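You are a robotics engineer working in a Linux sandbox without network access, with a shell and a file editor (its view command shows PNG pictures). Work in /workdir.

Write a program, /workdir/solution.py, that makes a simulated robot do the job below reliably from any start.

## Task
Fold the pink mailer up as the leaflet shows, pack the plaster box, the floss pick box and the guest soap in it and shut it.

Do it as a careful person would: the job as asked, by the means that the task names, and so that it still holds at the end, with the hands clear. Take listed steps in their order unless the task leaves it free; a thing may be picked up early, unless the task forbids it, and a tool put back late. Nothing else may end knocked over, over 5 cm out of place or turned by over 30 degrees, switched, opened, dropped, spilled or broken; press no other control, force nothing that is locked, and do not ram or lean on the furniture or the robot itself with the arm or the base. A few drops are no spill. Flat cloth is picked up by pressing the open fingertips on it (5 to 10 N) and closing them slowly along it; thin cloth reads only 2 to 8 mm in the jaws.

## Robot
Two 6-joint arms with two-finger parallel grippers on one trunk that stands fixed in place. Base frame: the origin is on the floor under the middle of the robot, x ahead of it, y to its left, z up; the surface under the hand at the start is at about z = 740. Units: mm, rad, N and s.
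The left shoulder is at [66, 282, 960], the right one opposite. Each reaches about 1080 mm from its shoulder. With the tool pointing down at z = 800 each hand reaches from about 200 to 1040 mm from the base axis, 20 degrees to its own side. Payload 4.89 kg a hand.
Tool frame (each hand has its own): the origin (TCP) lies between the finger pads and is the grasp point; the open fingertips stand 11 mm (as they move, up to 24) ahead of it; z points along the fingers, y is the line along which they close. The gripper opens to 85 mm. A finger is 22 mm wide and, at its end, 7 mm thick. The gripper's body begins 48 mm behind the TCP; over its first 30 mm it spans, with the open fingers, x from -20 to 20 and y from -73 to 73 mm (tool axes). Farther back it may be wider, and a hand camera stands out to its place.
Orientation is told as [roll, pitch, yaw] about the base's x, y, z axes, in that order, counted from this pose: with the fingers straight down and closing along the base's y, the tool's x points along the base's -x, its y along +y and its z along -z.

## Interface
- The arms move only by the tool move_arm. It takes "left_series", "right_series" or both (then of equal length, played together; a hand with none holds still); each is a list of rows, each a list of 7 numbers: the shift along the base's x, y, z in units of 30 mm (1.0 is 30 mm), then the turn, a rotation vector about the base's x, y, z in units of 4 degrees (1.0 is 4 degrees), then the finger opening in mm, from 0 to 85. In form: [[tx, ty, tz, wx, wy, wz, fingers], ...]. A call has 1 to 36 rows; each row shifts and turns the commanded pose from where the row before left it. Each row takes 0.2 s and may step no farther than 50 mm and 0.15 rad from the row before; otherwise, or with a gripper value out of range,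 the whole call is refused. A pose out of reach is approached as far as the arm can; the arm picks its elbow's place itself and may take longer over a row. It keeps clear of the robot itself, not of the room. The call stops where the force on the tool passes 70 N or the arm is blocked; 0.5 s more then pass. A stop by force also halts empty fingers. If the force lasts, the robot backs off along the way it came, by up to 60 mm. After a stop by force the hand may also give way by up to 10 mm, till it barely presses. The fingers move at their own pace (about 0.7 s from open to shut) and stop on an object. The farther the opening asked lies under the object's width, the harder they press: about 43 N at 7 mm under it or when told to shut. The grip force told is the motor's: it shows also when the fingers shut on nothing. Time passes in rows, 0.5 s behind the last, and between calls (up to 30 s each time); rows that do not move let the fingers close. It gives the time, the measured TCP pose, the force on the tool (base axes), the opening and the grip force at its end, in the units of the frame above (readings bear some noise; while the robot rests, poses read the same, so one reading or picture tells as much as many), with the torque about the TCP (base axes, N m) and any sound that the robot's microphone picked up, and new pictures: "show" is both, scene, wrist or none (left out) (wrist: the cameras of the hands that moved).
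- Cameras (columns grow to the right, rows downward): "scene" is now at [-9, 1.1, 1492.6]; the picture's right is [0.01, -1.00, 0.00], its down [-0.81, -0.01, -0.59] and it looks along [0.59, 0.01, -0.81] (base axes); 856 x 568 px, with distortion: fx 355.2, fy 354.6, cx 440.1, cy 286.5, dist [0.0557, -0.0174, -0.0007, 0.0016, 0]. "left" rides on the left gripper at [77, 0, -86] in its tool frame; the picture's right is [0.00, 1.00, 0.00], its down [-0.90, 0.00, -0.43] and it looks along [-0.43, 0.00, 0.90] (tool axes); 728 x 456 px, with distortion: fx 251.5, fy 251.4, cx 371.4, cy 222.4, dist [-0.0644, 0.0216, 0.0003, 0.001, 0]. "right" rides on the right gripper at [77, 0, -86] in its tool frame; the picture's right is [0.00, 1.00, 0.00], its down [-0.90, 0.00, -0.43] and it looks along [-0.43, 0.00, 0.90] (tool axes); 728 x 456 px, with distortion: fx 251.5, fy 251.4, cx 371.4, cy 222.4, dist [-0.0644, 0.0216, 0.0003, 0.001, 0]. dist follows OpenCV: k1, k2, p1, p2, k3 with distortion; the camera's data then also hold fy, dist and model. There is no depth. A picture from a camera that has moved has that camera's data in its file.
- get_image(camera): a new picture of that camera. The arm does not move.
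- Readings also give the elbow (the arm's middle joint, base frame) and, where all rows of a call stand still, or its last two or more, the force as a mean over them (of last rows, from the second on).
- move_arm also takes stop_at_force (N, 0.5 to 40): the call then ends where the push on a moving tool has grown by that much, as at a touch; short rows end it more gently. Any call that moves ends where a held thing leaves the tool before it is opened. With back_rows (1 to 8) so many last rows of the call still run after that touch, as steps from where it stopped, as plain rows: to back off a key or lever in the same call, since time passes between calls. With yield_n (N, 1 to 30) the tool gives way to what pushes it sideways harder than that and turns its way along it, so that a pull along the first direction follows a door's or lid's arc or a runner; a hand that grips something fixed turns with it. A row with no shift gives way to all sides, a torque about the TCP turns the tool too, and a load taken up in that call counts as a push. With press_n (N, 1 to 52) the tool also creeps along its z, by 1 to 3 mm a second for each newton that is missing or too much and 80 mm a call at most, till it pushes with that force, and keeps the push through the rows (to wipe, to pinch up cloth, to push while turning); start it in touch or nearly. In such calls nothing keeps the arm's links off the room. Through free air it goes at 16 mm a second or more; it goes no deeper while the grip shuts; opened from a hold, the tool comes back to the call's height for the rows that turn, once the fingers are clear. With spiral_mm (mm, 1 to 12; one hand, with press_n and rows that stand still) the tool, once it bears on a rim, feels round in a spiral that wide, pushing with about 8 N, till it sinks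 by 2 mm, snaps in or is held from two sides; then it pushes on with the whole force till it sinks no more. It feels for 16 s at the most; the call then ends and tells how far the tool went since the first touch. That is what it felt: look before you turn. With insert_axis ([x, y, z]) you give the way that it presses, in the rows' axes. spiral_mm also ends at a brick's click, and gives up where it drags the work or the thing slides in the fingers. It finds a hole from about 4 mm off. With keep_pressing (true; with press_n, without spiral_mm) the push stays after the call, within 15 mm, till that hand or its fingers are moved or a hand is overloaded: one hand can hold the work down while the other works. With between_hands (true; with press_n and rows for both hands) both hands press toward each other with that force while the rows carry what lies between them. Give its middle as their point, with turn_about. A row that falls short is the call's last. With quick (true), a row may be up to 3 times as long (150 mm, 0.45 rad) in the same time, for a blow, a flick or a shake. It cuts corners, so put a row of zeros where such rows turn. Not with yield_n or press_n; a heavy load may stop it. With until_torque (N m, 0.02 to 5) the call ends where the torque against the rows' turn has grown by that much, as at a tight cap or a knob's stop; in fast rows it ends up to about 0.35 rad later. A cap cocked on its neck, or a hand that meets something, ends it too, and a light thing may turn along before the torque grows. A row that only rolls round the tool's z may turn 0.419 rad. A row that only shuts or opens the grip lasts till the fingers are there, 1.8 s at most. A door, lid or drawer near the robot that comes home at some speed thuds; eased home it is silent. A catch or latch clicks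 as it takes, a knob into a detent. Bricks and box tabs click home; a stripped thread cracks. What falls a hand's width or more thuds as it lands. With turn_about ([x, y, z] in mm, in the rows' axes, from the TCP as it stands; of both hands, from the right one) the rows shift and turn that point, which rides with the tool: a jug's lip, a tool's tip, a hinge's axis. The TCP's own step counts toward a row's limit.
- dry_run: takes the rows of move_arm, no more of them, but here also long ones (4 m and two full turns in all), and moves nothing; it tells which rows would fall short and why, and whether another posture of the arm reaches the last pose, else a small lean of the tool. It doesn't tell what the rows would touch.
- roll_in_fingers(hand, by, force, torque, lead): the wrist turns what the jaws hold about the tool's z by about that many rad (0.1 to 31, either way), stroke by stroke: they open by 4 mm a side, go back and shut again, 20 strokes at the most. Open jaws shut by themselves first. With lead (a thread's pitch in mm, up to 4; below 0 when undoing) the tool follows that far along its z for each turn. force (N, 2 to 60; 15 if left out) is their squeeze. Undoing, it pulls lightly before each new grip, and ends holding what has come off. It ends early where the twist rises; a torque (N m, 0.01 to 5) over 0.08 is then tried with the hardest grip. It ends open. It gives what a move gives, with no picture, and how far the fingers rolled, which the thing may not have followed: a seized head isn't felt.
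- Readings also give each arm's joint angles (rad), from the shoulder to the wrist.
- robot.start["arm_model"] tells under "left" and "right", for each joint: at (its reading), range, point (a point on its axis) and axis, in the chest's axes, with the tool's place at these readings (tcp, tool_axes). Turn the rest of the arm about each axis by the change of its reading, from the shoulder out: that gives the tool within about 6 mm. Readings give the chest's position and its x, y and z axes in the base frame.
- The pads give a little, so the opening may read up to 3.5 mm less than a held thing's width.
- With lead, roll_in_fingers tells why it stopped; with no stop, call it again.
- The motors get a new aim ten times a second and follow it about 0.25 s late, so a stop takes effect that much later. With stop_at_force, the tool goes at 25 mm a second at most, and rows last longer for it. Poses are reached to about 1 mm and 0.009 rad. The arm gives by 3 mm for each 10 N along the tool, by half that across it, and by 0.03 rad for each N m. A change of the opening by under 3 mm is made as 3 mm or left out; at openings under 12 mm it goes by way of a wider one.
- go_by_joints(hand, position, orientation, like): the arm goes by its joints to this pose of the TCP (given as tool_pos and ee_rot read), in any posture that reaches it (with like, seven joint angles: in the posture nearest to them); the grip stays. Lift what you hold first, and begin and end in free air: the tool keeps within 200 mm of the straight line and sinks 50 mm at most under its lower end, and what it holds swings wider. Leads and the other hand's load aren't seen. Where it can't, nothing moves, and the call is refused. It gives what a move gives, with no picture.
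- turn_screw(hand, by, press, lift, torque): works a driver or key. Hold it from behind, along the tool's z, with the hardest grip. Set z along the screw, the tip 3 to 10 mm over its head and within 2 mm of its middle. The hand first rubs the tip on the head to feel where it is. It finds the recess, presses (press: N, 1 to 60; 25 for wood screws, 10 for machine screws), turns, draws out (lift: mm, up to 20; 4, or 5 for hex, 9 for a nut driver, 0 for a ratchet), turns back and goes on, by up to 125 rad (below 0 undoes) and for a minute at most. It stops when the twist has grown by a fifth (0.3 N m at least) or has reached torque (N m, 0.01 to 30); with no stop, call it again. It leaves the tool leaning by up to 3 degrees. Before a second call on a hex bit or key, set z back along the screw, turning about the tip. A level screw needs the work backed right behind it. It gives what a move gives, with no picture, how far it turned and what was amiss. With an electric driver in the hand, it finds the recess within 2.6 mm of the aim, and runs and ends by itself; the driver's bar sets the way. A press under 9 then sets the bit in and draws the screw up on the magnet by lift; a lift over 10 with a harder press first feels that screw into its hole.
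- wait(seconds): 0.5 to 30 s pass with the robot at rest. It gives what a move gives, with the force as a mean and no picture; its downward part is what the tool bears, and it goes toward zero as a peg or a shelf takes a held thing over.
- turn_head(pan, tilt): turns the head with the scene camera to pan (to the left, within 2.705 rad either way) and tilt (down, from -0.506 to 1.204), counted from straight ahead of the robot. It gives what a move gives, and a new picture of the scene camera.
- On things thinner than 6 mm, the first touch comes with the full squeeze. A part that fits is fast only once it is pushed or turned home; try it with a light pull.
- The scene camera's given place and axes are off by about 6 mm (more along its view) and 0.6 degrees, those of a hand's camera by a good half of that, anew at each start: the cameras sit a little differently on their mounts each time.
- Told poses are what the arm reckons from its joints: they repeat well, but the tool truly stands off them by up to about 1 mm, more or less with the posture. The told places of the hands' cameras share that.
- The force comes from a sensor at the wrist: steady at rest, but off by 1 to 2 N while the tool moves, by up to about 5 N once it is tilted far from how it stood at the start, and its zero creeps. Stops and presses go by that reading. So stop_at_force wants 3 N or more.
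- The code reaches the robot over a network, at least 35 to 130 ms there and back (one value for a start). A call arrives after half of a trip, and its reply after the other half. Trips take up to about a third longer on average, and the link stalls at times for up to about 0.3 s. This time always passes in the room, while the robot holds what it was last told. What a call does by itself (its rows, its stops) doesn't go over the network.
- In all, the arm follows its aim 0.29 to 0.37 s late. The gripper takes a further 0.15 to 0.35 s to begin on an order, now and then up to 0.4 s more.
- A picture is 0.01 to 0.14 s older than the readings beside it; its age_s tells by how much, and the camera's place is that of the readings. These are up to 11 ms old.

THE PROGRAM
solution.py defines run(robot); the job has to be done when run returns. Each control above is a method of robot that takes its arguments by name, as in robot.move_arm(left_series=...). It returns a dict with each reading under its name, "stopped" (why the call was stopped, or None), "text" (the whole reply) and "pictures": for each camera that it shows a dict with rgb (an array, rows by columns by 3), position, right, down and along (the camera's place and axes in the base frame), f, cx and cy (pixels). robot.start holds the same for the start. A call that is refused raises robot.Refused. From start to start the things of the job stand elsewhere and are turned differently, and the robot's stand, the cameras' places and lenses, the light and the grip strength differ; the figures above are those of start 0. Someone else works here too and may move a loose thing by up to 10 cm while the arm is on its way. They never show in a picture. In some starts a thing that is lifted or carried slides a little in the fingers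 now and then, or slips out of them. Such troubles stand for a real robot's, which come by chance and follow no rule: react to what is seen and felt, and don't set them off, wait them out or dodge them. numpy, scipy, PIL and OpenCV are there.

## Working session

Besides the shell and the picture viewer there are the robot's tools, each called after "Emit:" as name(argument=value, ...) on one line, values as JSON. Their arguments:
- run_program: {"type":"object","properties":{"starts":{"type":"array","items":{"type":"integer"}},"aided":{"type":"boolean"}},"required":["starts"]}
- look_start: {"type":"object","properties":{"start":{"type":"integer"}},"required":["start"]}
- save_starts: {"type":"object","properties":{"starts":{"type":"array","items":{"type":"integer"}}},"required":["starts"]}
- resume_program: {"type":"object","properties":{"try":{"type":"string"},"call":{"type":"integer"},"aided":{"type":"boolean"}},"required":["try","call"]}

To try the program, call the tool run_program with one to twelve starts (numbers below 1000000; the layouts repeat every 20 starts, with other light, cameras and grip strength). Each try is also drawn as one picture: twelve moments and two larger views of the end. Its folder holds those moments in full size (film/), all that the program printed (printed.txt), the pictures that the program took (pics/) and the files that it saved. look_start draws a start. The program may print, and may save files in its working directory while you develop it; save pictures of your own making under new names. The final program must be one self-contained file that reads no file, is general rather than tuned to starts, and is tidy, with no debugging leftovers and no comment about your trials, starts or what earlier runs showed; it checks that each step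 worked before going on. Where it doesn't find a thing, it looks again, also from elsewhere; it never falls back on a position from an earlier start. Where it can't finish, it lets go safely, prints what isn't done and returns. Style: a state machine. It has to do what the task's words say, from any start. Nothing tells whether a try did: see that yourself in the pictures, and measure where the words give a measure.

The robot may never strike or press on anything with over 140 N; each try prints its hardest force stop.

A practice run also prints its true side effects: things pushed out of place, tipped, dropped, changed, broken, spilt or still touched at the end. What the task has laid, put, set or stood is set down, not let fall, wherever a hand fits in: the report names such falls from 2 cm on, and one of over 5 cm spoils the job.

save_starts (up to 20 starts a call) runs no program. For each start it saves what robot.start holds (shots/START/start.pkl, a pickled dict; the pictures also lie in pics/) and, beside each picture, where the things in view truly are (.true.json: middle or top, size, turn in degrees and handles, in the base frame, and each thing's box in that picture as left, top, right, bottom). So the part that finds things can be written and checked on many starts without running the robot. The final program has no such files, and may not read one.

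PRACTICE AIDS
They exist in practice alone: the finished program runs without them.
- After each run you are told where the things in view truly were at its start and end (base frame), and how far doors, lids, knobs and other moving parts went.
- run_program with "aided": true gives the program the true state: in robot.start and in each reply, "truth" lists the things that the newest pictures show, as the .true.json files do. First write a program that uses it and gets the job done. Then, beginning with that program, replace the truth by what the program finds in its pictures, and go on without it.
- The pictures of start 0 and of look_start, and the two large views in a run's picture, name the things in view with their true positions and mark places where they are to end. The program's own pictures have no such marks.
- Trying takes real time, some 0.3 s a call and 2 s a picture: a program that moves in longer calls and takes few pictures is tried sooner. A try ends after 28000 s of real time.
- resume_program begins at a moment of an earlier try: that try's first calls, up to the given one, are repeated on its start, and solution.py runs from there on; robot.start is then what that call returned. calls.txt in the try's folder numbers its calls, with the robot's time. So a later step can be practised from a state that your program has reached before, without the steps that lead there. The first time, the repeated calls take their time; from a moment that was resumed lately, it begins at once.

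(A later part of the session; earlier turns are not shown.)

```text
truly, at the start (base frame, mm): pink mailer middle [503.0, 253.0, 741.0], turned -137.0 degrees; plaster box middle [618.0, -148.0, 752.0], turned 124.0 degrees; pink mailer inside top [505.0, 250.0, 743.0], turned -137.0 degrees; floss pick box middle [552.0, -198.0, 752.0], turned 127.0 degrees; guest soap middle [485.0, -248.0, 753.0], turned 130.0 degrees; order tray middle [552.0, -198.0, 746.0], turned 127.0 degrees; pink mailer back wall middle [571.0, 180.0, 741.0], turned to -0.0 degrees (shut 90.0, open 0.0); pink mailer right back ear middle [481.0, 97.0, 741.0], turned to 0.0 degrees (shut 90.0, open 0.0); pink mailer right outer wall middle [403.0, 159.0, 741.0], turned to -0.0 degrees (shut 90.0, open 0.0); pink mailer front wall middle [434.0, 325.0, 741.0], turned to 0.0 degrees (shut 90.0, open 0.0); pink mailer right lid wing middle [554.0, 29.0, 741.0], turned to 0.0 degrees (shut 90.0, open 0.0); pink mailer left back ear middle [660.0, 265.0, 741.0], turned to 0.0 degrees (shut 90.0, open 0.0); pink mailer left outer wall middle [602.0, 347.0, 741.0], turned to 0.0 degrees (shut 90.0, open 0.0); pink mailer lid middle [639.0, 108.0, 741.0], turned to 0.0 degrees (shut 90.0, open 0.0); pink mailer right wall top middle [372.0, 130.0, 741.0], turned to 0.0 degrees (shut 90.0, open 0.0); pink mailer right front ear middle [346.0, 240.0, 741.0], turned to -0.0 degrees (shut 90.0, open 0.0)
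truly, at the end (base frame, mm): pink mailer right wall top middle [479.0, 136.0, 819.0], turned to 88.7 degrees (shut 90.0, open 0.0); pink mailer left wall top middle [486.0, 326.0, 819.0], turned to 81.9 degrees (shut 90.0, open 0.0); pink mailer right outer wall middle [479.0, 132.0, 780.0], turned to 89.7 degrees (shut 90.0, open 0.0); pink mailer left outer wall middle [486.0, 329.0, 780.0], turned to 89.7 degrees (shut 90.0, open 0.0); pink mailer right lid wing middle [481.0, 144.0, 788.0], turned to 90.1 degrees (shut 90.0, open 0.0); pink mailer right inner wall middle [479.0, 139.0, 781.0], turned to 90.8 degrees (shut 90.0, open 0.0); pink mailer left lid wing middle [487.0, 317.0, 788.0], turned to 90.9 degrees (shut 90.0, open 0.0); pink mailer left inner wall middle [486.0, 322.0, 782.0], turned to 97.5 degrees (shut 90.0, open 0.0); pink mailer lid middle [483.0, 231.0, 817.0], turned to 90.9 degrees (shut 90.0, open 0.0); pink mailer back wall middle [543.0, 229.0, 780.0], turned to 91.0 degrees (shut 90.0, open 0.0); order tray middle [552.0, -198.0, 746.0], turned 127.0 degrees; pink mailer tuck flap middle [423.0, 233.0, 780.0], turned to 88.8 degrees (shut 90.0, open 0.0); pink mailer front wall middle [420.0, 233.0, 780.0], turned to 89.3 degrees (shut 90.0, open 0.0)
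truly, parts that move: pink mailer back wall turns from 90 (shut) to 0 (open) degrees: -0 at the start, -0 to 152.8 on the way, 91 at the end; pink mailer right back ear turns from 90 (shut) to 0 (open) degrees: 0 at the start, -46 to 162.8 on the way, 89.9 at the end; pink mailer right outer wall turns from 90 (shut) to 0 (open) degrees: -0 at the start, -0.1 to 90.4 on the way, 89.7 at the end; pink mailer front wall turns from 90 (shut) to 0 (open) degrees: 0 at the start, 0 to 148.4 on the way, 89.3 at the end; pink mailer right lid wing turns from 90 (shut) to 0 (open) degrees: 0 at the start, 0 to 172 on the way, 90.1 at the end; pink mailer left back ear turns from 90 (shut) to 0 (open) degrees: 0 at the start, -46 to 154.6 on the way, 89.6 at the end; pink mailer left outer wall turns from 90 (shut) to 0 (open) degrees: 0 at the start, 0 to 90.4 on the way, 89.7 at the end; pink mailer lid turns from 90 (shut) to 0 (open) degrees: 0 at the start, -2.2 to 90.9 on the way, 90.9 at the end
The mailer is folded, packed and shut.

start 24: the program ran to its end; ended at 437 s after 259 calls; force stops 0; side effects: none; picture: runs/022_start24/film.png
truly, at the start (base frame, mm): pink mailer middle [536.0, 266.0, 741.0], turned -83.0 degrees; plaster box middle [583.0, -224.0, 752.0], turned -16.0 degrees; pink mailer inside top [540.0, 266.0, 743.0], turned -83.0 degrees; floss pick box middle [601.0, -143.0, 752.0], turned -13.0 degrees; guest soap middle [620.0, -62.0, 753.0], turned -10.0 degrees; pink mailer left back ear middle [618.0, 400.0, 741.0], turned to 0.0 degrees (shut 90.0, open 0.0); pink mailer back wall middle [635.0, 279.0, 741.0], turned to -0.0 degrees (shut 90.0, open 0.0); pink mailer left outer wall middle [519.0, 402.0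, 741.0], turned to 0.0 degrees (shut 90.0, open 0.0); pink mailer left lid wing middle [718.0, 406.0, 741.0], turned to 0.0 degrees (shut 90.0, open 0.0); pink mailer left wall top middle [513.0, 443.0, 741.0], turned to 0.0 degrees (shut 90.0, open 0.0); pink mailer lid middle [733.0, 291.0, 741.0], turned to 0.0 degrees (shut 90.0, open 0.0); order tray middle [601.0, -143.0, 746.0], turned -13.0 degrees; pink mailer left inner wall middle [508.0, 484.0, 741.0], turned to 0.0 degrees (shut 90.0, open 0.0); pink mailer left front ear middle [422.0, 375.0, 741.0], turned to -0.0 degrees (shut 90.0, open 0.0); pink mailer front wall middle [437.0, 253.0, 741.0], turned to 0.0 degrees (shut 90.0, open 0.0); pink mailer right back ear middle [649.0, 157.0, 741.0], turned to 0.0 degrees (shut 90.0, open 0.0)
truly, at the end (base frame, mm): pink mailer right wall top middle [520.0, 196.0, 819.0], turned to 87.6 degrees (shut 90.0, open 0.0); pink mailer left wall top middle [519.0, 387.0, 818.0], turned to 93.5 degrees (shut 90.0, open 0.0); pink mailer right outer wall middle [520.0, 193.0, 780.0], turned to 89.7 degrees (shut 90.0, open 0.0); pink mailer left outer wall middle [519.0, 390.0, 780.0], turned to 89.7 degrees (shut 90.0, open 0.0); pink mailer right lid wing middle [521.0, 205.0, 787.0], turned to 90.8 degrees (shut 90.0, open 0.0); pink mailer right inner wall middle [520.0, 200.0, 781.0], turned to 91.8 degrees (shut 90.0, open 0.0); pink mailer left lid wing middle [520.0, 376.0, 787.0], turned to 95.1 degrees (shut 90.0, open 0.0); pink mailer left inner wall middle [519.0, 383.0, 780.0], turned to 85.9 degrees (shut 90.0, open 0.0); pink mailer lid middle [520.0, 291.0, 816.0], turned to 91.2 degrees (shut 90.0, open 0.0); pink mailer back wall middle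 [580.0, 292.0, 780.0], turned to 91.0 degrees (shut 90.0, open 0.0); order tray middle [601.0, -143.0, 746.0], turned -13.0 degrees; pink mailer tuck flap middle [460.0, 291.0, 779.0], turned to 88.5 degrees (shut 90.0, open 0.0); pink mailer front wall middle [457.0, 291.0, 780.0], turned to 89.3 degrees (shut 90.0, open 0.0)
truly, parts that move: pink mailer left back ear turns from 90 (shut) to 0 (open) degrees: 0 at the start, -45.5 to 156.2 on the way, 89.5 at the end; pink mailer back wall turns from 90 (shut) to 0 (open) degrees: -0 at the start, -0 to 152.7 on the way, 91 at the end; pink mailer left outer wall turns from 90 (shut) to 0 (open) degrees: 0 at the start, 0 to 90.4 on the way, 89.7 at the end; pink mailer left lid wing turns from 90 (shut) to 0 (open) degrees: 0 at the start, -1.4 to 172 on the way, 95.1 at the end; pink mailer left wall top turns from 90 (shut) to 0 (open) degrees: 0 at the start, -1 to 94.8 on the way, 93.5 at the end; pink mailer lid turns from 90 (shut) to 0 (open) degrees: 0 at the start, -1.3 to 91.2 on the way, 91.2 at the end; pink mailer left inner wall turns from 90 (shut) to 0 (open) degrees: 0 at the start, 0 to 121.5 on the way, 85.9 at the end; pink mailer left front ear turns from 90 (shut) to 0 (open) degrees: -0 at the start, -27.8 to 163.5 on the way, 89.6 at the end
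The mailer is folded, packed and shut.

start 26: the program ran to its end; ended at 430 s after 257 calls; force stops 0; side effects: none; picture: runs/022_start26/film.png
truly, at the start (base frame, mm): pink mailer middle [484.0, 138.0, 741.0], turned -128.0 degrees; plaster box middle [554.0, -440.0, 752.0], turned -15.0 degrees; pink mailer inside top [487.0, 136.0, 743.0], turned -128.0 degrees; floss pick box middle [572.0, -359.0, 752.0], turned -12.0 degrees; guest soap middle [589.0, -278.0, 753.0], turned -9.0 degrees; grey tub middle [568.0, -625.0, 760.0], turned -90.0 degrees; order tray middle [572.0, -359.0, 746.0], turned -12.0 degrees; pink mailer back wall middle [563.0, 77.0, 741.0], turned to -0.0 degrees (shut 90.0, open 0.0); pink mailer left back ear middle [637.0, 175.0, 741.0], turned to 0.0 degrees (shut 90.0, open 0.0); pink mailer left outer wall middle [567.0, 247.0, 741.0], turned to 0.0 degrees (shut 90.0, open 0.0); pink mailer lid middle [641.0, 17.0, 741.0], turned to 0.0 degrees (shut 90.0, open 0.0); pink mailer right back ear middle [487.0, -19.0, 741.0], turned to 0.0 degrees (shut 90.0, open 0.0); pink mailer front wall middle [405.0, 199.0, 741.0], turned to 0.0 degrees (shut 90.0, open 0.0); pink mailer left wall top middle [593.0, 280.0, 741.0], turned to 0.0 degrees (shut 90.0, open 0.0); pink mailer left lid wing middle [712.0, 109.0, 741.0], turned to 0.0 degrees (shut 90.0, open 0.0); security tag middle [398.0, -640.0, 750.0], turned -110.0 degrees
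truly, at the end (base frame, mm): pink mailer left wall top middle [477.0, 332.0, 819.0], turned to 89.3 degrees (shut 90.0, open 0.0); pink mailer right wall top middle [471.0, 142.0, 819.0], turned to 86.5 degrees (shut 90.0, open 0.0); pink mailer left outer wall middle [477.0, 335.0, 780.0], turned to 89.7 degrees (shut 90.0, open 0.0); pink mailer right outer wall middle [471.0, 138.0, 780.0], turned to 89.7 degrees (shut 90.0, open 0.0); pink mailer left lid wing middle [478.0, 323.0, 787.0], turned to 90.9 degrees (shut 90.0, open 0.0); pink mailer left inner wall middle [477.0, 328.0, 781.0], turned to 90.2 degrees (shut 90.0, open 0.0); pink mailer right lid wing middle [472.0, 150.0, 787.0], turned to 91.0 degrees (shut 90.0, open 0.0); pink mailer right inner wall middle [471.0, 146.0, 781.0], turned to 92.9 degrees (shut 90.0, open 0.0); pink mailer lid middle [474.0, 237.0, 816.0], turned to 91.2 degrees (shut 90.0, open 0.0); pink mailer back wall middle [534.0, 235.0, 780.0], turned to 91.0 degrees (shut 90.0, open 0.0); pink mailer tuck flap middle [415.0, 239.0, 779.0], turned to 88.5 degrees (shut 90.0, open 0.0); pink mailer front wall middle [412.0, 239.0, 780.0], turned to 89.3 degrees (shut 90.0, open 0.0); order tray middle [572.0, -359.0, 746.0], turned -12.0 degrees
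truly, parts that move: pink mailer back wall turns from 90 (shut) to 0 (open) degrees: -0 at the start, -0 to 152.5 on the way, 91 at the end; pink mailer left back ear turns from 90 (shut) to 0 (open) degrees: 0 at the start, -44.8 to 156.3 on the way, 89.6 at the end; pink mailer left outer wall turns from 90 (shut) to 0 (open) degrees: 0 at the start, 0 to 90.4 on the way, 89.7 at the end; pink mailer lid turns from 90 (shut) to 0 (open) degrees: 0 at the start, -1.7 to 91.2 on the way, 91.2 at the end; pink mailer right back ear turns from 90 (shut) to 0 (open) degrees: 0 at the start, -44.8 to 162.5 on the way, 90 at the end; pink mailer front wall turns from 90 (shut) to 0 (open) degrees: 0 at the start, 0 to 148.5 on the way, 89.3 at the end; pink mailer left wall top turns from 90 (shut) to 0 (open) degrees: 0 at the start, -1.2 to 90.7 on the way, 89.3 at the end; pink mailer left lid wing turns from 90 (shut) to 0 (open) degrees: 0 at the start, -1.3 to 172 on the way, 90.9 at the end
The mailer is folded, packed and shut.

start 27: the program ran to its end; ended at 465 s after 277 calls; force stops 0; side effects: none; picture: runs/022_start27/film.png
truly, at the start (base frame, mm): pink mailer middle [547.0, 258.0, 741.0], turned -70.0 degrees; plaster box middle [600.0, -263.0, 752.0], turned 41.0 degrees; pink mailer inside top [551.0, 259.0, 743.0], turned -70.0 degrees; floss pick box middle [543.0, -203.0, 752.0], turned 44.0 degrees; guest soap middle [485.0, -143.0, 753.0], turned 47.0 degrees; pink mailer lid middle [734.0, 326.0, 741.0], turned to 0.0 degrees (shut 90.0, open 0.0); pink mailer back wall middle [641.0, 292.0, 741.0], turned to -0.0 degrees (shut 90.0, open 0.0); pink mailer right lid wing middle [773.0, 216.0, 741.0],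 turned to 0.0 degrees (shut 90.0, open 0.0); pink mailer left lid wing middle [694.0, 435.0, 741.0], turned to 0.0 degrees (shut 90.0, open 0.0); pink mailer right back ear middle [682.0, 176.0, 741.0], turned to 0.0 degrees (shut 90.0, open 0.0); pink mailer tuck flap middle [823.0, 358.0, 741.0], turned to -0.0 degrees (shut 90.0, open 0.0); pink mailer left back ear middle [598.0, 407.0, 741.0], turned to 0.0 degrees (shut 90.0, open 0.0); order tray middle [543.0, -203.0, 746.0], turned 44.0 degrees; pink mailer right outer wall middle [594.0, 129.0, 741.0], turned to -0.0 degrees (shut 90.0, open 0.0); pink mailer left outer wall middle [500.0, 387.0, 741.0], turned to 0.0 degrees (shut 90.0, open 0.0); pink mailer right wall top middle [608.0, 90.0, 741.0], turned to 0.0 degrees (shut 90.0, open 0.0)
truly, at the end (base frame, mm): pink mailer right wall top middle [499.0, 165.0, 818.0], turned to 91.6 degrees (shut 90.0, open 0.0); pink mailer left wall top middle [507.0, 355.0, 818.0], turned to 92.4 degrees (shut 90.0, open 0.0); pink mailer right outer wall middle [499.0, 161.0, 780.0], turned to 89.7 degrees (shut 90.0, open 0.0); pink mailer left outer wall middle [507.0, 358.0, 780.0], turned to 89.7 degrees (shut 90.0, open 0.0); pink mailer right lid wing middle [501.0, 173.0, 787.0], turned to 91.0 degrees (shut 90.0, open 0.0); pink mailer left lid wing middle [508.0, 346.0, 787.0], turned to 90.9 degrees (shut 90.0, open 0.0); pink mailer right inner wall middle [499.0, 168.0, 780.0], turned to 87.8 degrees (shut 90.0, open 0.0); pink mailer left inner wall middle [506.0, 351.0, 780.0], turned to 87.1 degrees (shut 90.0, open 0.0); pink mailer lid middle [503.0, 260.0, 816.0], turned to 91.2 degrees (shut 90.0, open 0.0); pink mailer back wall middle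 [564.0, 257.0, 780.0], turned to 91.0 degrees (shut 90.0, open 0.0); pink mailer tuck flap middle [444.0, 262.0, 779.0], turned to 88.5 degrees (shut 90.0, open 0.0); pink mailer front wall middle [441.0, 262.0, 780.0], turned to 89.3 degrees (shut 90.0, open 0.0); order tray middle [542.0, -203.0, 746.0], turned 44.0 degrees
truly, parts that move: pink mailer lid turns from 90 (shut) to 0 (open) degrees: 0 at the start, -1.3 to 91.2 on the way, 91.2 at the end; pink mailer back wall turns from 90 (shut) to 0 (open) degrees: -0 at the start, -0 to 152.5 on the way, 91 at the end; pink mailer right lid wing turns from 90 (shut) to 0 (open) degrees: 0 at the start, 0 to 172 on the way, 91 at the end; pink mailer left lid wing turns from 90 (shut) to 0 (open) degrees: 0 at the start, -1.4 to 172 on the way, 90.9 at the end; pink mailer right back ear turns from 90 (shut) to 0 (open) degrees: 0 at the start, -44.9 to 159.4 on the way, 90 at the end; pink mailer tuck flap turns from 90 (shut) to 0 (open) degrees: -0 at the start, -0 to 130.2 on the way, 88.5 at the end; pink mailer left back ear turns from 90 (shut) to 0 (open) degrees: 0 at the start, -44.9 to 156.8 on the way, 89.6 at the end; pink mailer right outer wall turns from 90 (shut) to 0 (open) degrees: -0 at the start, -0.1 to 90.4 on the way, 89.7 at the end
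The mailer is folded, packed and shut.

start 28: the program ran to its end; ended at 519 s after 297 calls; force stops 0; side effects: none; picture: runs/022_start28/film.png
truly, at the start (base frame, mm): pink mailer middle [501.0, 79.0, 741.0], turned -127.0 degrees; plaster box middle [631.0, -389.0, 752.0], turned 44.0 degrees; pink mailer inside top [504.0, 77.0, 743.0], turned -127.0 degrees; floss pick box middle [570.0, -332.0, 752.0], turned 47.0 degrees; guest soap middle [510.0, -276.0, 753.0], turned 50.0 degrees; pink mailer back wall middle [582.0, 19.0, 741.0], turned to -0.0 degrees (shut 90.0, open 0.0); pink mailer left back ear middle [653.0, 119.0, 741.0], turned to 0.0 degrees (shut 90.0, open 0.0); pink mailer lid middle [661.0, -39.0, 741.0], turned to -0.0 degrees (shut 90.0, open 0.0); pink mailer right back ear middle [507.0, -78.0, 741.0], turned to 0.0 degrees (shut 90.0, open 0.0); pink mailer left outer wall middle [583.0, 189.0, 741.0], turned to 0.0 degrees (shut 90.0, open 0.0); pink mailer right outer wall middle [419.0, -31.0, 741.0], turned to 0.0 degrees (shut 90.0, open 0.0); pink mailer front wall middle [421.0, 138.0, 741.0], turned to 0.0 degrees (shut 90.0, open 0.0); pink mailer left lid wing middle [729.0, 54.0, 741.0], turned to 0.0 degrees (shut 90.0, open 0.0); order tray middle [570.0, -332.0, 746.0], turned 47.0 degrees; pink mailer left wall top middle [607.0, 223.0, 741.0], turned to 0.0 degrees (shut 90.0, open 0.0); pink mailer right lid wing middle [591.0, -132.0, 741.0], turned to 0.0 degrees (shut 90.0, open 0.0)
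truly, at the end (base frame, mm): pink mailer right wall top middle [498.0, 137.0, 819.0], turned to 81.2 degrees (shut 90.0, open 0.0); pink mailer left wall top middle [505.0, 327.0, 819.0], turned to 89.0 degrees (shut 90.0, open 0.0); pink mailer left outer wall middle [506.0, 330.0, 780.0], turned to 89.7 degrees (shut 90.0, open 0.0); pink mailer right outer wall middle [498.0, 133.0, 780.0], turned to 89.7 degrees (shut 90.0, open 0.0); pink mailer left lid wing middle [507.0, 318.0, 787.0], turned to 91.0 degrees (shut 90.0, open 0.0); pink mailer right lid wing middle [500.0, 145.0, 787.0], turned to 91.2 degrees (shut 90.0, open 0.0); pink mailer right inner wall middle [498.0, 140.0, 782.0], turned to 98.2 degrees (shut 90.0, open 0.0); pink mailer left inner wall middle [505.0, 323.0, 781.0], turned to 90.5 degrees (shut 90.0, open 0.0); pink mailer lid middle [503.0, 232.0, 816.0], turned to 91.4 degrees (shut 90.0, open 0.0); pink mailer back wall middle [563.0, 229.0, 780.0], turned to 90.6 degrees (shut 90.0, open 0.0); pink mailer tuck flap middle [443.0, 234.0, 779.0], turned to 88.2 degrees (shut 90.0, open 0.0); pink mailer front wall middle [440.0, 234.0, 780.0], turned to 89.8 degrees (shut 90.0, open 0.0); order tray middle [570.0, -332.0, 746.0], turned 47.0 degrees
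truly, parts that move: pink mailer back wall turns from 90 (shut) to 0 (open) degrees: -0 at the start, -0 to 153 on the way, 90.6 at the end; pink mailer left back ear turns from 90 (shut) to 0 (open) degrees: 0 at the start, -46.6 to 156.8 on the way, 89.5 at the end; pink mailer lid turns from 90 (shut) to 0 (open) degrees: -0 at the start, -1.9 to 91.5 on the way, 91.4 at the end; pink mailer right back ear turns from 90 (shut) to 0 (open) degrees: 0 at the start, -46.6 to 162.3 on the way, 90 at the end; pink mailer left outer wall turns from 90 (shut) to 0 (open) degrees: 0 at the start, 0 to 90.3 on the way, 89.7 at the end; pink mailer right outer wall turns from 90 (shut) to 0 (open) degrees: 0 at the start, -0.1 to 90.4 on the way, 89.7 at the end; pink mailer front wall turns from 90 (shut) to 0 (open) degrees: 0 at the start, 0 to 148.5 on the way, 89.8 at the end; pink mailer left lid wing turns from 90 (shut) to 0 (open) degrees: 0 at the start, -1.4 to 172 on the way, 91 at the end
The mailer is folded, packed and shut.

start 29: the program ran to its end; ended at 427 s after 248 calls; force stops 0; side effects: none; picture: runs/022_start29/film.png
truly, at the start (base frame, mm): pink mailer middle [418.0, 189.0, 741.0], turned -78.0 degrees; plaster box middle [536.0, -193.0, 752.0], turned -68.0 degrees; pink mailer inside top [422.0, 189.0, 743.0], turned -78.0 degrees; floss pick box middle [611.0, -158.0, 752.0], turned -65.0 degrees; guest soap middle [686.0, -123.0, 753.0], turned -62.0 degrees; pink mailer tuck flap middle [705.0, 248.0, 741.0], turned to -0.0 degrees (shut 90.0, open 0.0); pink mailer left lid wing middle [589.0, 342.0, 741.0], turned to 0.0 degrees (shut 90.0, open 0.0); order tray middle [611.0, -158.0, 746.0],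 turned -65.0 degrees; mailer leaflet middle [951.0, 322.0, 873.0], turned -86.0 degrees; pink mailer lid middle [612.0, 229.0, 741.0], turned to -0.0 degrees (shut 90.0, open 0.0); pink mailer left back ear middle [490.0, 329.0, 741.0], turned to 0.0 degrees (shut 90.0, open 0.0); pink mailer right lid wing middle [635.0, 115.0, 741.0], turned to 0.0 degrees (shut 90.0, open 0.0); pink mailer back wall middle [516.0, 209.0, 741.0], turned to -0.0 degrees (shut 90.0, open 0.0); pink mailer right inner wall middle [462.0, -27.0, 741.0], turned to 0.0 degrees (shut 90.0, open 0.0); pink mailer right wall top middle [454.0, 13.0, 741.0], turned to 0.0 degrees (shut 90.0, open 0.0); grey tub middle [568.0, -475.0, 760.0], turned -90.0 degrees
truly, at the end (base frame, mm): pink mailer right wall top middle [476.0, 140.0, 818.0], turned to 90.6 degrees (shut 90.0, open 0.0); pink mailer left wall top middle [475.0, 331.0, 819.0], turned to 78.1 degrees (shut 90.0, open 0.0); pink mailer right outer wall middle [477.0, 137.0, 780.0], turned to 89.7 degrees (shut 90.0, open 0.0); pink mailer left outer wall middle [475.0, 334.0, 780.0], turned to 89.8 degrees (shut 90.0, open 0.0); pink mailer right lid wing middle [478.0, 149.0, 787.0], turned to 90.7 degrees (shut 90.0, open 0.0); pink mailer right inner wall middle [476.0, 144.0, 780.0], turned to 88.8 degrees (shut 90.0, open 0.0); pink mailer left lid wing middle [476.0, 322.0, 787.0], turned to 90.9 degrees (shut 90.0, open 0.0); pink mailer left inner wall middle [475.0, 327.0, 782.0], turned to 101.3 degrees (shut 90.0, open 0.0); pink mailer lid middle [476.0, 235.0, 816.0], turned to 91.2 degrees (shut 90.0, open 0.0); order tray middle [611.0, -158.0, 746.0], turned -65.0 degrees; pink mailer back wall middle [536.0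, 236.0, 780.0], turned to 91.0 degrees (shut 90.0, open 0.0); pink mailer tuck flap middle [417.0, 235.0, 779.0], turned to 88.5 degrees (shut 90.0, open 0.0); pink mailer front wall middle [414.0, 235.0, 780.0], turned to 89.3 degrees (shut 90.0, open 0.0)
truly, parts that move: pink mailer tuck flap turns from 90 (shut) to 0 (open) degrees: -0 at the start, -0 to 130.1 on the way, 88.5 at the end; pink mailer left lid wing turns from 90 (shut) to 0 (open) degrees: 0 at the start, -1.4 to 172 on the way, 90.9 at the end; pink mailer lid turns from 90 (shut) to 0 (open) degrees: -0 at the start, -1.3 to 91.2 on the way, 91.2 at the end; pink mailer left back ear turns from 90 (shut) to 0 (open) degrees: 0 at the start, -47.3 to 156.7 on the way, 89.6 at the end; pink mailer right lid wing turns from 90 (shut) to 0 (open) degrees: 0 at the start, 0 to 172 on the way, 90.7 at the end; pink mailer back wall turns from 90 (shut) to 0 (open) degrees: -0 at the start, -0 to 153.2 on the way, 91 at the end; pink mailer right inner wall turns from 90 (shut) to 0 (open) degrees: 0 at the start, 0 to 122.1 on the way, 88.8 at the end; pink mailer right wall top turns from 90 (shut) to 0 (open) degrees: 0 at the start, -0.1 to 91.6 on the way, 90.6 at the end
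The mailer is folded, packed and shut.
```

```bash
cd /workdir; for d in runs/022_*; do echo "== $d"; grep -E "FIX|UNSEEN|again|leant|passed|heard|in box|None|blocked|short" $d/log.txt | grep -v "click, click" | cut -c1-190; done
```

```text
== runs/022_start12
lock the right wall (again 1) t=293
  #192 in box True [ 3.1  0.4 11. ] -1.0 tilt 0 
  #209 in box True [ 2.1  0.4 28. ] -1.0 tilt 0 
  #226 in box True [ 3.2  0.5 46. ] 0.0 tilt 0 
  #271 M497,240,0.7 lid=106(91) lri=90(85) 1377/12 0.4s  FIX lid
== runs/022_start14
lift the flap (again 1) t=49
  #219 in box True [ 1.4  1.1 11.1] 0.0 tilt 0 
  #236 in box True [ 0.5 -0.9 28.1] 0.0 tilt 0 
  #253 in box True [ 1.3 -0.9 46.1] 0.0 tilt 0 
shut the lid (again 1) t=476
== runs/022_start18
  #14 scene guest None eNone
  #175 in box True [ 3.  -0.1 11. ] -1.0 tilt 0 
  #192 in box True [ 2.2 -0.1 28. ] -1.0 tilt 0 
  #211 in box True [ 2.8 -0.2 46. ] -0.0 tilt 0 
  #248 M501,249,6.3 e[-1.2  0.4  0.3] lid=75(91) flap=89(88) 266/616 468/455 453/346 703/33 3.8s  FIX lid
== runs/022_start19
lock the right wall (again 1) t=282
  #180 in box True [ 2.6 -0.7 10.8] -0.0 tilt 0 
  #197 in box True [ 0.6 -0.8 27.8] -0.0 tilt 0 
  #214 in box True [ 1.6 -0.6 45.8] -0.0 tilt 0 
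== runs/022_start21
lock the right wall (again 1) t=297
  #201 in box True [ 3.3 -0.5 10.8] 0.0 tilt 0 
  #218 in box True [ 4.3  0.4 27.8] 0.0 tilt 0 
  #235 in box True [ 4.1  0.5 45.8] 0.0 tilt 0 
== runs/022_start22
  #167 in box True [ 0.6  0.6 10.9] -0.0 tilt 0 
  #184 in box True [ 1.7 -0.3 27.9] -0.0 tilt 0 
  #201 in box True [ 1.7 -0.4 45.9] -0.0 tilt 0 
shut the lid (again 1) t=406
== runs/022_start23
lift the flap (again 1) t=52
lift the front if it lies handy (again 1) t=90
lock the right wall (again 1) t=311
  #205 in box True [ 2.8  0.5 11. ] -0.0 tilt 0 
  #222 in box True [ 1.8 -0.5 28. ] -0.0 tilt 0 
  #239 in box True [ 1.  -0.7 46. ] -0.0 tilt 0 
shut the lid (again 1) t=465
  #290 M482,230,-1.7 lid=112(91) lri=90(82) lli=90(98) 1393/10 0.4s  FIX lid
== runs/022_start24
lock the right wall (again 1) t=268
  #179 in box True [ 3.  -0.6 11.1] 0.0 tilt 0 
  #196 in box True [ 2.1  1.5 28.1] 0.0 tilt 0 
  #213 in box True [ 2.1  0.4 46.1] 0.0 tilt 0 
== runs/022_start26
lift the left lining (again 1) t=178
  #178 in box True [ 2.5 -0.  10.6] -1.0 tilt 0 
  #195 in box True [ 1.4  1.1 27.6] -1.0 tilt 0 
  #212 in box True [-0.5  0.9 45.6] -1.0 tilt 0 
== runs/022_start27
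  #190 in box True [ 2.3 -0.7 11.2] -0.0 tilt 0 
pick the floss pick box (again 1) t=336
  #215 in box True [ 2.2  0.4 28.2] -0.0 tilt 0 
  #232 in box True [ 3.7  0.5 46.2] -0.0 tilt 0 
== runs/022_start28
  #14 scene floss None eNone
lift the flap (again 1) t=52
lift the front if it lies handy (again 1) t=90
  #210 in box True [ 1.8 -1.8 11. ] -0.0 tilt 0 
  #229 in box True [ 2.  -0.7 28. ] 1.0 tilt 0 
  #246 in box True [ 2.   0.1 46. ] 1.0 tilt 0 
shut the lid (again 1) t=490
== runs/022_start29
  #168 in box True [ 2.1  0.3 10.6] 0.0 tilt 0 
  #185 in box True [ 0.  -0.5 27.6] 0.0 tilt 0 
  #202 in box True [ 1.  -0.6 45.6] 0.0 tilt 0 
```

```bash
cd /workdir && for d in runs/022_*; do echo "== $d $(awk '/^pick the/{p=1} /^pack the/{p=0} p' $d/verbose.txt | grep ' m3  r' | sed 's/.* o/o/' | tr -d '\n') $(grep -c 'click, click' $d/log.txt)"; done; cat runs/022_start22/log.txt | cut -c1-170
```

```text
== runs/022_start12 o49.5/7  o47.5/6  o45.9/18   2
== runs/022_start14 o49.1/9  o47.6/6  o46.0/19   2
== runs/022_start18 o49.1/12  o47.3/13  o46.0/21   2
== runs/022_start19 o49.7/7  o47.5/8  o46.1/18   2
== runs/022_start21 o49.6/7  o47.6/8  o46.0/18   2
== runs/022_start22 o49.2/11  o47.6/11  o46.0/19   2
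== runs/022_start23 o49.5/8  o47.7/7  o45.9/17   2
== runs/022_start24 o49.7/6  o47.5/7  o45.9/19   2
== runs/022_start26 o49.6/7  o47.7/7  o46.0/19   2
== runs/022_start27 o49.6/7  o43.5/0 in row 3 (right hand): the held thing left the tool o47.7/8  o46.0/5   2
== runs/022_start28 o49.6/8  o47.6/9  o46.0/20   2
== runs/022_start29 o49.5/9  o47.7/8  o45.9/19   2
find the blank t=0
measure the blank t=0
  #14 M477,352,-13.3 e[ 0.4 -1.1 -0.3] 834/44 0.2s  
  #14 scene plast (([ 499.5, -156. ]), -63) e[0.5 0.  0. ]
  #14 scene floss (([ 571.5, -114.5]), -59) e[ 0.5 -0.5  1. ]
  #14 scene guest (([642.5, -73. ]), -57) e[-0.5  0.   0. ]
  z 740.1 {'scene': array([-1.6,  0. ,  6.2, -0.6,  0. , -0. ]), 'left': array([ 3.1, -0.5,  0.3,  0. , -0.5, -0.2]), 'right': array([ 1.7, -2.3,  4.7,  0.1,  0.2,  0.1])
lift the flap t=15
  #18 M463,250,-2.2 e[ 0.6 -0.3 -0.2] 864/32 0.2s  
  #25 M463,250,-2.2 e[ 0.7 -0.1 -0.2] 891/42 0.2s  
  #35 M463,250,-2.1 e[ 0.2  0.2 -0.1] flap=27 831/33 0.3s  
lift the front if it lies handy t=46
  #47 M466,251,-2.4 e[ 0.  -0.1 -0.4] front=20(22) 851/47 0.3s  
raise the back t=68
  #54 M466,250,-2.3 e[ 0.7 -0.5 -0.3] 995/33 0.2s  
  #59 M466,250,-2.3 e[ 0.7 -0.8 -0.3] back=52(52) flap=29 897/68 0.4s  
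lift the front t=86
fold the back up t=86
  #66 M466,251,-2.2 e[ 0.7 -0.3 -0.2] back=91(91) lbea=-22(-22) rbea=-23(-22) 1033/45 0.6s  
fold the front up t=109
  #72 M466,251,-2.3 e[ 0.4  0.  -0.3] front=86 lfea=-12(-12) rfea=-11(-12) 835/52 0.5s  
fold the left back ear in t=127
  #79 M468,249,-2.4 e[ 0.5 -0.6 -0.4] front=89(90) 701/54 0.3s  
  #84 M467,249,-2.2 e[ 0.5 -0.6 -0.2] back=79(79) lbea=81(82) 727/45 0.4s  
square the back t=144
  #89 M467,250,-2.3 e[ 0.2 -0.5 -0.3] back=91(91) 683/48 0.3s  
fold the left front ear in t=152
  #94 M468,249,-2.5 e[ 0.6 -0.8 -0.5] back=88(88) lfea=84(84) 729/31 0.6s  
lift the left lining t=160
  #104 M468,250,-2.5 e[-0.3 -0.3 -0.5] lli=13(17) 786/22 0.4s  
roll the left wall t=178
lock the left wall t=188
    108 t=191 m4 press,inser,keep_ l[-15.8  94.1   6.7] e[  1.3   0.3 -10.6] F[-4.3 -3.7 38.1] o10.0/0  ['heard: click, click']
  #113 M468,248,-2.5 e[ 0.2 -1.  -0.5] 805/42 0.3s  
fold the right back ear in t=195
  #118 M468,248,-2.4 e[ 0.1 -0.9 -0.4] 533/51 0.2s  
  #125 M469,248,-2.3 e[ 0.6 -0.7 -0.3] back=87(88) rbea=85(84) 707/26 0.6s  
fold the right front ear in t=215
  #130 M469,249,-2.2 e[-0.4 -0.4 -0.2] back=86(88) rfea=84 706/23 0.6s  
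lift the right lining t=223
  #139 M468,249,-2.4 e[-0.6  0.3 -0.4] rli=15(18) 784/47 0.4s  
roll the right wall t=241
lock the right wall t=252
    143 t=255 m4 press,inser,keep_ r[-17.  -94.1   7.9] e[ 0.7  0.5 -9.4] F[-1.4  0.3  3.6] o12.4/0 in row 4 (right hand): the held thing left the tool ['heard: click, cl
  #148 M469,249,-2.6 e[-0.8 -0.7  0.4] rri=90(82) 816/87 0.2s  
pick the plaster box t=259
  #153 right plast (([ 499.5, -156.5]), -63) e[ 0.5 -0.5  0. ]
  #155 right plast (([ 500. , -156.5]), -63) e[ 1.  -0.5  0. ]
pack the plaster box t=276
  #162 M469,249,-2.7 e[ 0.4 -0.6 -0.7] rri=90(82) rli=90(97) 1077/12 0.2s  
  #167 in box True [ 0.6  0.6 10.9] -0.0 tilt 0 
pick the floss pick box t=290
  #170 right floss (([ 572. , -115.5]), -60) e[ 1.  -1.5  0. ]
  #172 right floss (([ 572.5, -115.5]), -60) e[ 1.5 -1.5  0. ]
pack the floss pick box t=298
  #179 M469,249,-2.8 e[ 0.3 -0.6  0.2] rri=90(82) rli=90(97) 1061/14 0.3s  
  #184 in box True [ 1.7 -0.3 27.9] -0.0 tilt 0 
pick the guest soap t=312
  #187 right guest (([644. , -73.5]), -57) e[ 1.  -0.5  0. ]
  #189 right guest (([644. , -73.5]), -57) e[ 1.  -0.5  0. ]
pack the guest soap t=321
  #196 M469,249,-2.8 e[ 0.3 -0.5  0.2] rri=90(82) rli=90(97) 1053/15 0.2s  
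  #201 in box True [ 1.7 -0.4 45.9] -0.0 tilt 0 
fold the flap t=335
  #207 M469,249,-2.8 e[-0.1 -1.   0.2] rri=90(82) rli=90(97) 967/50 0.3s  
    208 t=349 m33  r[  9.3 -29.4 161.9] e[-0.3  0.6  2.3] F[-0.6  0.1  1.9] o13.6/0 in row 33 (right hand): the held thing left the tool 
  #213 M469,249,-2.8 e[-0.9 -0.9  0.2] flap=67(69) rri=90(82) 1014/45 0.4s  
fold the right wing t=353
  #218 M464,247,-5.8 e[ 0.1 -0.4  0.2] rwi=93(90) rri=90(82) rli=90(98) 1122/31 0.4s  
fold the left wing t=362
  #223 M464,246,-6.3 e[-0.3 -0.5 -0.3] lid=4(-1) rri=90(82) rli=90(98) 759/60 0.2s  
    224 t=372 m1  l[-18.8 107.6 110.4] e[ -1.2  -0.8 -13. ] F[-1.1 -1.3 -2.1] o66.0/0 in row 1 (left hand): the held thing left the tool 
  #231 M462,249,-5.2 e[-0.1 -0.1 -0.2] lwi=92(93) rri=90(82) rli=90(98) 890/33 0.4s  
shut the lid t=389
    233 t=400 m18  l[-45.2  15.   95.3] e[33.1  0.1 36.1] F[ 0.7 -0.7  1.8] o85.2/0 in row 5 (right hand): the held thing left the tool 
  #238 M422,260,1.6 e[-0.7  0.1 -0.4] lid=79(91) flap=81(88) rri=90(82) rli=90(98) 274/647 391/450 559/341 841/79 3.7s  
  FAILED
shut the lid (again 1) t=406
  #245 M423,260,1.6 lid=79(91) flap=80(88) rri=90(82) 814/81 0.2s  
    247 t=429 m18  l[-41.2  15.   94.1] e[37.2 -0.1 34.9] F[0.3 0.1 0.1] o85.2/0 in row 5 (right hand): the held thing left the tool 
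    248 t=431 m14  l[-62.4  15.3  89.9] e[16.   0.2 30.7] F[-0.2  0.6  0.2] o85.2/0  
    249 t=433 m10  l[-44.6 199.8 221.4] e[15.4 -0.2 31.4] F[-1.6 -1.1 -1.9] o85.2/0  
  #252 M416,271,7.7 lid=88(91) flap=83(88) rri=90(81) rli=90(98) 902/38 0.5s  
stand clear t=433
  #260 M416,271,7.9 lid=95(91) flap=83(88) rri=90(81) rli=90(98) 1520/11 0.4s  
end t=445
```

```bash
cd /workdir && for s in 12 19 21 24; do echo == $s; awk '/^roll the right/{p=1} /^pick the/{p=0} p' runs/022_start$s/verbose.txt | cut -c1-190; done
```

```text
== 12
roll the right wall t=267
    153 t=272 m19  r[ -19.  -137.8  119.5] e[-1.  -0.4  0.1] F[ 0.1 -2.   1.4] o50.2/0  
    154 t=278 m22  r[-17.5 -95.7  24. ] e[ 0.3 -0.2  6.8] F[-0.8 -2.5 16.4] o9.2/23  
lock the right wall t=278
    155 t=280 m5  r[-17.8 -95.8  17.1] e[-0.3 -0.1 -0.1] F[-0.   1.9  0.1] o10.6/2  
    156 t=283 m4 press,inser,keep_ r[-17.5 -95.    8.7] e[-0.1  0.5 -8.5] F[-6.8 -4.1 33.6] o10.6/2  
    157 t=285 w0 secon l[-17.   94.5  10. ] e[ 1.7  1.5 -6.5] F[-3.6  1.  26. ] o9.2/32 | r[-17.4 -94.8   8.5] e[ 0.1  0.2 -0.2] F[-10.9  -8.7  51. ] o10.9/4  
    158 t=287 w0 secon l[-17.   94.6   9.8] e[ 1.7  1.6 -6.7] F[-3.1  1.2 26.3] o9.2/32 | r[-17.3 -94.8   8.4] e[ 0.2  0.2 -0.3] F[-10.3  -8.5  50.9] o10.9/4  
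    159 t=289 w0 secon l[-16.9  94.5   9.5] e[ 1.8  1.5 -7. ] F[-0.7  3.8 20.1] o9.2/31 | r[-17.3 -94.8   8.4] e[ 0.3  0.2 -0.3] F[-11.2  -8.7  52.1] o10.9/4  
    160 t=291 w0 secon l[-17.   94.3   9.4] e[ 1.7  1.3 -7.1] F[-0.2  4.  19.5] o9.2/31 | r[-17.2 -94.7   8.4] e[ 0.4  0.2 -0.3] F[-10.6  -9.2  52. ] o10.9/4  
    161 t=293 w0 secon l[-17.   94.4   9.1] e[ 1.7  1.4 -7.4] F[-2.7  1.4 27.1] o9.2/32 | r[-17.1 -94.7   8.4] e[ 0.5  0.2 -0.3] F[-9.2 -7.8 50.5] o10.9/4  
  FAILED
lock the right wall (again 1) t=293
    162 t=295 m4  r[-18.4 -96.5  12.2] e[ -0.7  -1.5 -23.4] F[0.9 0.4 0.9] o39.9/0  
  #165 M499,242,2.4 e[-1.  -1.1  0.4] lri=90(82) lli=90(98) rri=90(64) rli=90(104) 490/39 0.2s  
    166 t=297 m4  r[-17.8 -94.4  16.3] e[ 0.2  1.1 -0.9] F[-0.3  1.8  0.1] o9.2/32  
    167 t=300 m5  r[-17.6 -94.4  16.8] e[ 0.1 -0.  -0.4] F[ 0.7 -2.7 -0.9] o9.6/3  
    168 t=301 m4 press,inser,keep_ r[-17.3 -93.9   7.1] e[  0.2   0.5 -10.1] F[-5.8 -7.2 30.7] o9.9/4  ['heard: click, click']
    169 t=304 m6  r[-18.  -94.2 106.8] e[ -0.7  -0.3 -15.8] F[-0.7 -0.6  0. ] o44.9/0  
    170 t=306 m4  r[ -29.5 -189.5  150.2] e[0.6 0.5 0.3] F[-0.  -0.1 -0.2] o44.9/0  
  #173 M498,242,2.3 e[-1.  -0.2  0.3] lri=90(84) lli=90(96) 800/26 0.2s  
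== 19
roll the right wall t=256
    141 t=262 m19  r[ -17.9 -136.9  119.8] e[0.1 0.5 0.4] F[ 0.1 -1.6  1.9] o50.4/0  
    142 t=267 m22  r[-17.1 -93.4  22.4] e[0.8 2.  5.2] F[-0.7  1.5 11.5] o9.4/21  
lock the right wall t=267
    143 t=270 m5  r[-17.  -92.8  17.4] e[0.2 0.6 0.2] F[1.5 0.2 0. ] o10.4/2  
    144 t=272 m4 press,inser,keep_ r[-17.2 -93.3  10.1] e[ 0.   0.2 -7.1] F[ 1.5 -0.1  1.2] o10.1/2 in row 4 (right hand): the held thing left the tool 
    145 t=273 m4 press,inser,keep_ r[-16.6 -92.5   8.2] e[ 0.4  0.6 -1.9] F[ -8.2 -11.2  45.6] o10.8/5  
    146 t=275 w0 secon l[-15.3  96.8  13.4] e[ 1.9  1.7 -3.3] F[ 0.2  7.9 24.1] o9.4/27 | r[-16.4 -92.3   8.1] e[ 0.2  0.2 -0.1] F[-10.  -13.4  52.1] o11.2/6  
    147 t=278 w0 secon l[-15.3  96.8  13.2] e[ 1.9  1.7 -3.5] F[-0.5  7.8 26. ] o9.4/28 | r[-16.5 -92.2   8.1] e[ 0.2  0.3 -0.1] F[ -9.4 -13.1  51.6] o11.2/6  
    148 t=280 w0 secon l[-15.3  96.8  13.1] e[ 1.9  1.7 -3.6] F[-0.3  7.5 27. ] o9.4/28 | r[-16.4 -92.3   8. ] e[ 0.3  0.3 -0.2] F[ -8.6 -12.6  51.1] o11.2/6  
    149 t=282 w0 secon l[-15.2  96.7  12.9] e[ 2.   1.6 -3.8] F[ 0.3  7.6 22.9] o9.4/28 | r[-16.3 -92.3   8. ] e[ 0.4  0.3 -0.2] F[ -9.1 -13.4  51.7] o11.2/6  
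  FAILED
lock the right wall (again 1) t=282
    150 t=284 m4  r[-16.6 -93.3  11.6] e[  0.2  -0.7 -23.5] F[ 1.6 -0.5  1.8] o40.3/1  
  #153 M522,281,-0.1 e[-1.  -0.8 -0.1] lid=6(1) rri=90(64) rli=90(102) 495/58 0.3s  
    154 t=286 m4  r[-18.7 -94.9  15.7] e[-0.7  0.5 -1.5] F[-1.1  1.5  0.1] o9.4/28  
    155 t=288 m5  r[-19.1 -94.9  16.1] e[-0.4 -0.  -1.1] F[ 0.3  0.8 -0.5] o9.4/3  
    156 t=290 m4 press,inser,keep_ r[-18.5 -94.9   6.8] e[  0.1   0.1 -10.4] F[-5.6 -5.9 31.8] o9.7/4  ['heard: click, click']
    157 t=292 m6  r[-19.2 -95.1 105.4] e[ -0.7  -0.2 -17.3] F[ 1.4 -0.3  0.4] o45.7/0  
    158 t=294 m4  r[ -30.1 -189.6  150.6] e[-0.   0.4  0.4] F[ 1.3 -0.1 -0.3] o45.7/0  
  #161 M522,281,-0.0 e[-0.8  0.4 -0. ] 817/59 0.3s  
== 21
roll the right wall t=274
    162 t=279 m19  r[ -17.6 -137.   119.2] e[ 0.3  0.4 -0.1] F[-0.1 -1.7  1.9] o49.6/0  
    163 t=285 m22  r[-16.8 -94.5  21.4] e[1.1 1.1 4.2] F[-0.7 -0.6 10.4] o9.2/24  
lock the right wall t=285
    164 t=287 m5  r[-16.3 -93.7  15.8] e[ 0.5  0.8 -1.4] F[0.5 2.1 1.4] o10.8/5  
    165 t=289 m4 press,inser,keep_ r[-15.2 -93.7   8.7] e[ 1.5  0.8 -8.5] F[-3.  -0.6  4.2] o10.8/3 in row 4 (right hand): the held thing left the tool 
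    166 t=290 m4 press,inser,keep_ r[-14.7 -93.8   8.7] e[ 0.3 -0.1  0. ] F[-3.1 -1.6  4.2] o10.8/4 in row 4 (right hand): the held thing left the tool 
    167 t=291 m4 press,inser,keep_ r[-14.5 -93.9   8.9] e[0.2 0.  0.2] F[-3.4 -2.8  3.4] o10.4/3 in row 4 (right hand): the held thing left the tool 
    168 t=293 m4 press,inser,keep_ r[-13.9 -92.9   8.1] e[ 0.5  0.7 -0.8] F[ -8.8 -11.1  46.7] o11.6/5  
    169 t=295 w0 secon l[-15.8  95.3  13.3] e[ 1.8  0.8 -4.5] F[-0.3  3.4 25.4] o9.2/23 | r[-13.9 -92.7   8. ] e[ 0.1  0.2 -0.1] F[-10.  -12.2  50.7] o12.0/6  
    170 t=297 w0 secon l[-15.9  95.4  13.2] e[ 1.7  1.  -4.6] F[ 0.6  0.8 26.1] o9.2/24 | r[-13.8 -92.7   8. ] e[ 0.2  0.2 -0.1] F[ -9.6 -11.7  50.5] o11.6/6  
  FAILED
lock the right wall (again 1) t=297
    171 t=299 m4  r[-14.  -93.4  11.2] e[  0.1  -0.3 -23.8] F[-1.1 -1.4  4.7] o40.0/1  
  #174 M500,296,-1.7 e[-0.7 -0.9 -0.7] rri=90(66) rli=90(100) 519/19 0.3s  
    175 t=301 m4  r[-18.5 -95.   15.5] e[-0.5  0.6 -1.7] F[ 1.1  2.7 -0.2] o9.2/24  
    176 t=303 m5  r[-19.  -95.1  15.6] e[-0.5 -0.1 -1.6] F[ 0.6  1.9 -0.8] o9.6/2  
    177 t=305 m4 press,inser,keep_ r[-18.5 -94.5   6.3] e[ -0.1   0.5 -10.9] F[-5.2 -6.3 32.1] o10.0/4  ['heard: click, click']
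    178 t=307 m6  r[-19.2 -95.4 106.2] e[ -0.6  -0.9 -16.4] F[0.3 0.5 0.1] o44.8/0  
    179 t=309 m4  r[ -30.  -189.8  150.2] e[-0.2  0.2  0.2] F[-0.8  0.5  0.5] o44.8/0  
  #182 M500,295,-1.3 e[-0.4 -0.8 -0.3] 815/41 0.2s  
== 24
roll the right wall t=242
    140 t=247 m19  r[ -18.2 -136.7  119.1] e[-0.2  0.7 -0.2] F[ 0.9 -0.5  1.9] o50.0/0  
    141 t=253 m22  r[-16.9 -94.7  24.6] e[1.  0.8 7.4] F[-2.8 -2.2 17.5] o9.2/33  
lock the right wall t=253
    142 t=256 m5  r[-17.1 -93.9  17. ] e[-0.2  0.8 -0.2] F[ 1.   0.5 -0.2] o11.1/3  
    143 t=258 m4 press,inser,keep_ r[-17.  -93.8   8.6] e[-0.2  0.9 -8.6] F[-4.9 -5.7 32.3] o11.1/4  
    144 t=260 w0 secon l[-15.6  95.4   8.5] e[ 1.7  0.5 -7.6] F[-3.4  3.4 27.9] o9.2/35 | r[-16.8 -93.4   8.4] e[ 0.2  0.3 -0.2] F[ -8.4 -10.9  48.5] o11.6/5  
    145 t=262 w0 secon l[-15.9  95.3   8.5] e[ 1.4  0.5 -7.6] F[-0.5  4.3 19.6] o9.2/34 | r[-16.8 -93.5   8.3] e[ 0.2  0.2 -0.3] F[ -9.2 -10.8  49.2] o11.6/5  
    146 t=264 w0 secon l[-15.9  95.3   8.2] e[ 1.4  0.5 -7.9] F[-0.6  4.6 20. ] o9.2/34 | r[-16.7 -93.5   8.3] e[ 0.3  0.2 -0.3] F[ -8.8 -10.7  49.3] o11.6/5  
    147 t=266 w0 secon l[-15.7  95.4   7.6] e[ 1.6  0.5 -8.5] F[-0.5  4.6 20.4] o9.2/34 | r[-16.6 -93.5   8.3] e[ 0.4  0.2 -0.3] F[ -8.5 -10.9  49.3] o11.6/6  
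    148 t=268 w0 secon l[-15.7  95.5   7.2] e[ 1.6  0.6 -8.9] F[ 1.   5.  16.9] o9.2/34 | r[-16.7 -93.4   8.3] e[ 0.4  0.3 -0.3] F[ -8.1 -10.6  49.5] o11.6/5  
  FAILED
lock the right wall (again 1) t=268
    149 t=270 m4  r[-17.2 -94.3  11.9] e[ -0.1  -0.6 -23.6] F[-0.5  0.3  3.7] o40.5/0  
  #152 M520,291,1.3 e[-0.6 -0.9  0.3] rri=90(64) rli=90(102) 498/21 0.3s  
    153 t=272 m4  r[-18.1 -95.1  16. ] e[-0.2  0.6 -1.2] F[ 1.8  1.6 -0.3] o9.2/33  
    154 t=274 m5  r[-18.3 -94.7  16.7] e[-0.2  0.2 -0.5] F[ 0.2  1.  -0.3] o9.2/1  
    155 t=275 m4 press,inser,keep_ r[-17.7 -94.5   7.1] e[  0.2   0.5 -10.1] F[-4.4 -4.6 30.7] o10.0/4  ['heard: click, click']
    156 t=278 m6  r[-18.7 -95.3 106.9] e[ -0.8  -0.9 -15.7] F[0.5 0.2 0.3] o44.8/0  
    157 t=279 m4  r[ -29.4 -189.4  150. ] e[0.7 0.6 0. ] F[ 1.1  0.4 -0.3] o44.8/0  
  #160 M519,291,1.5 e[-0.2 -0.3  0.5] 816/37 0.3s  
```

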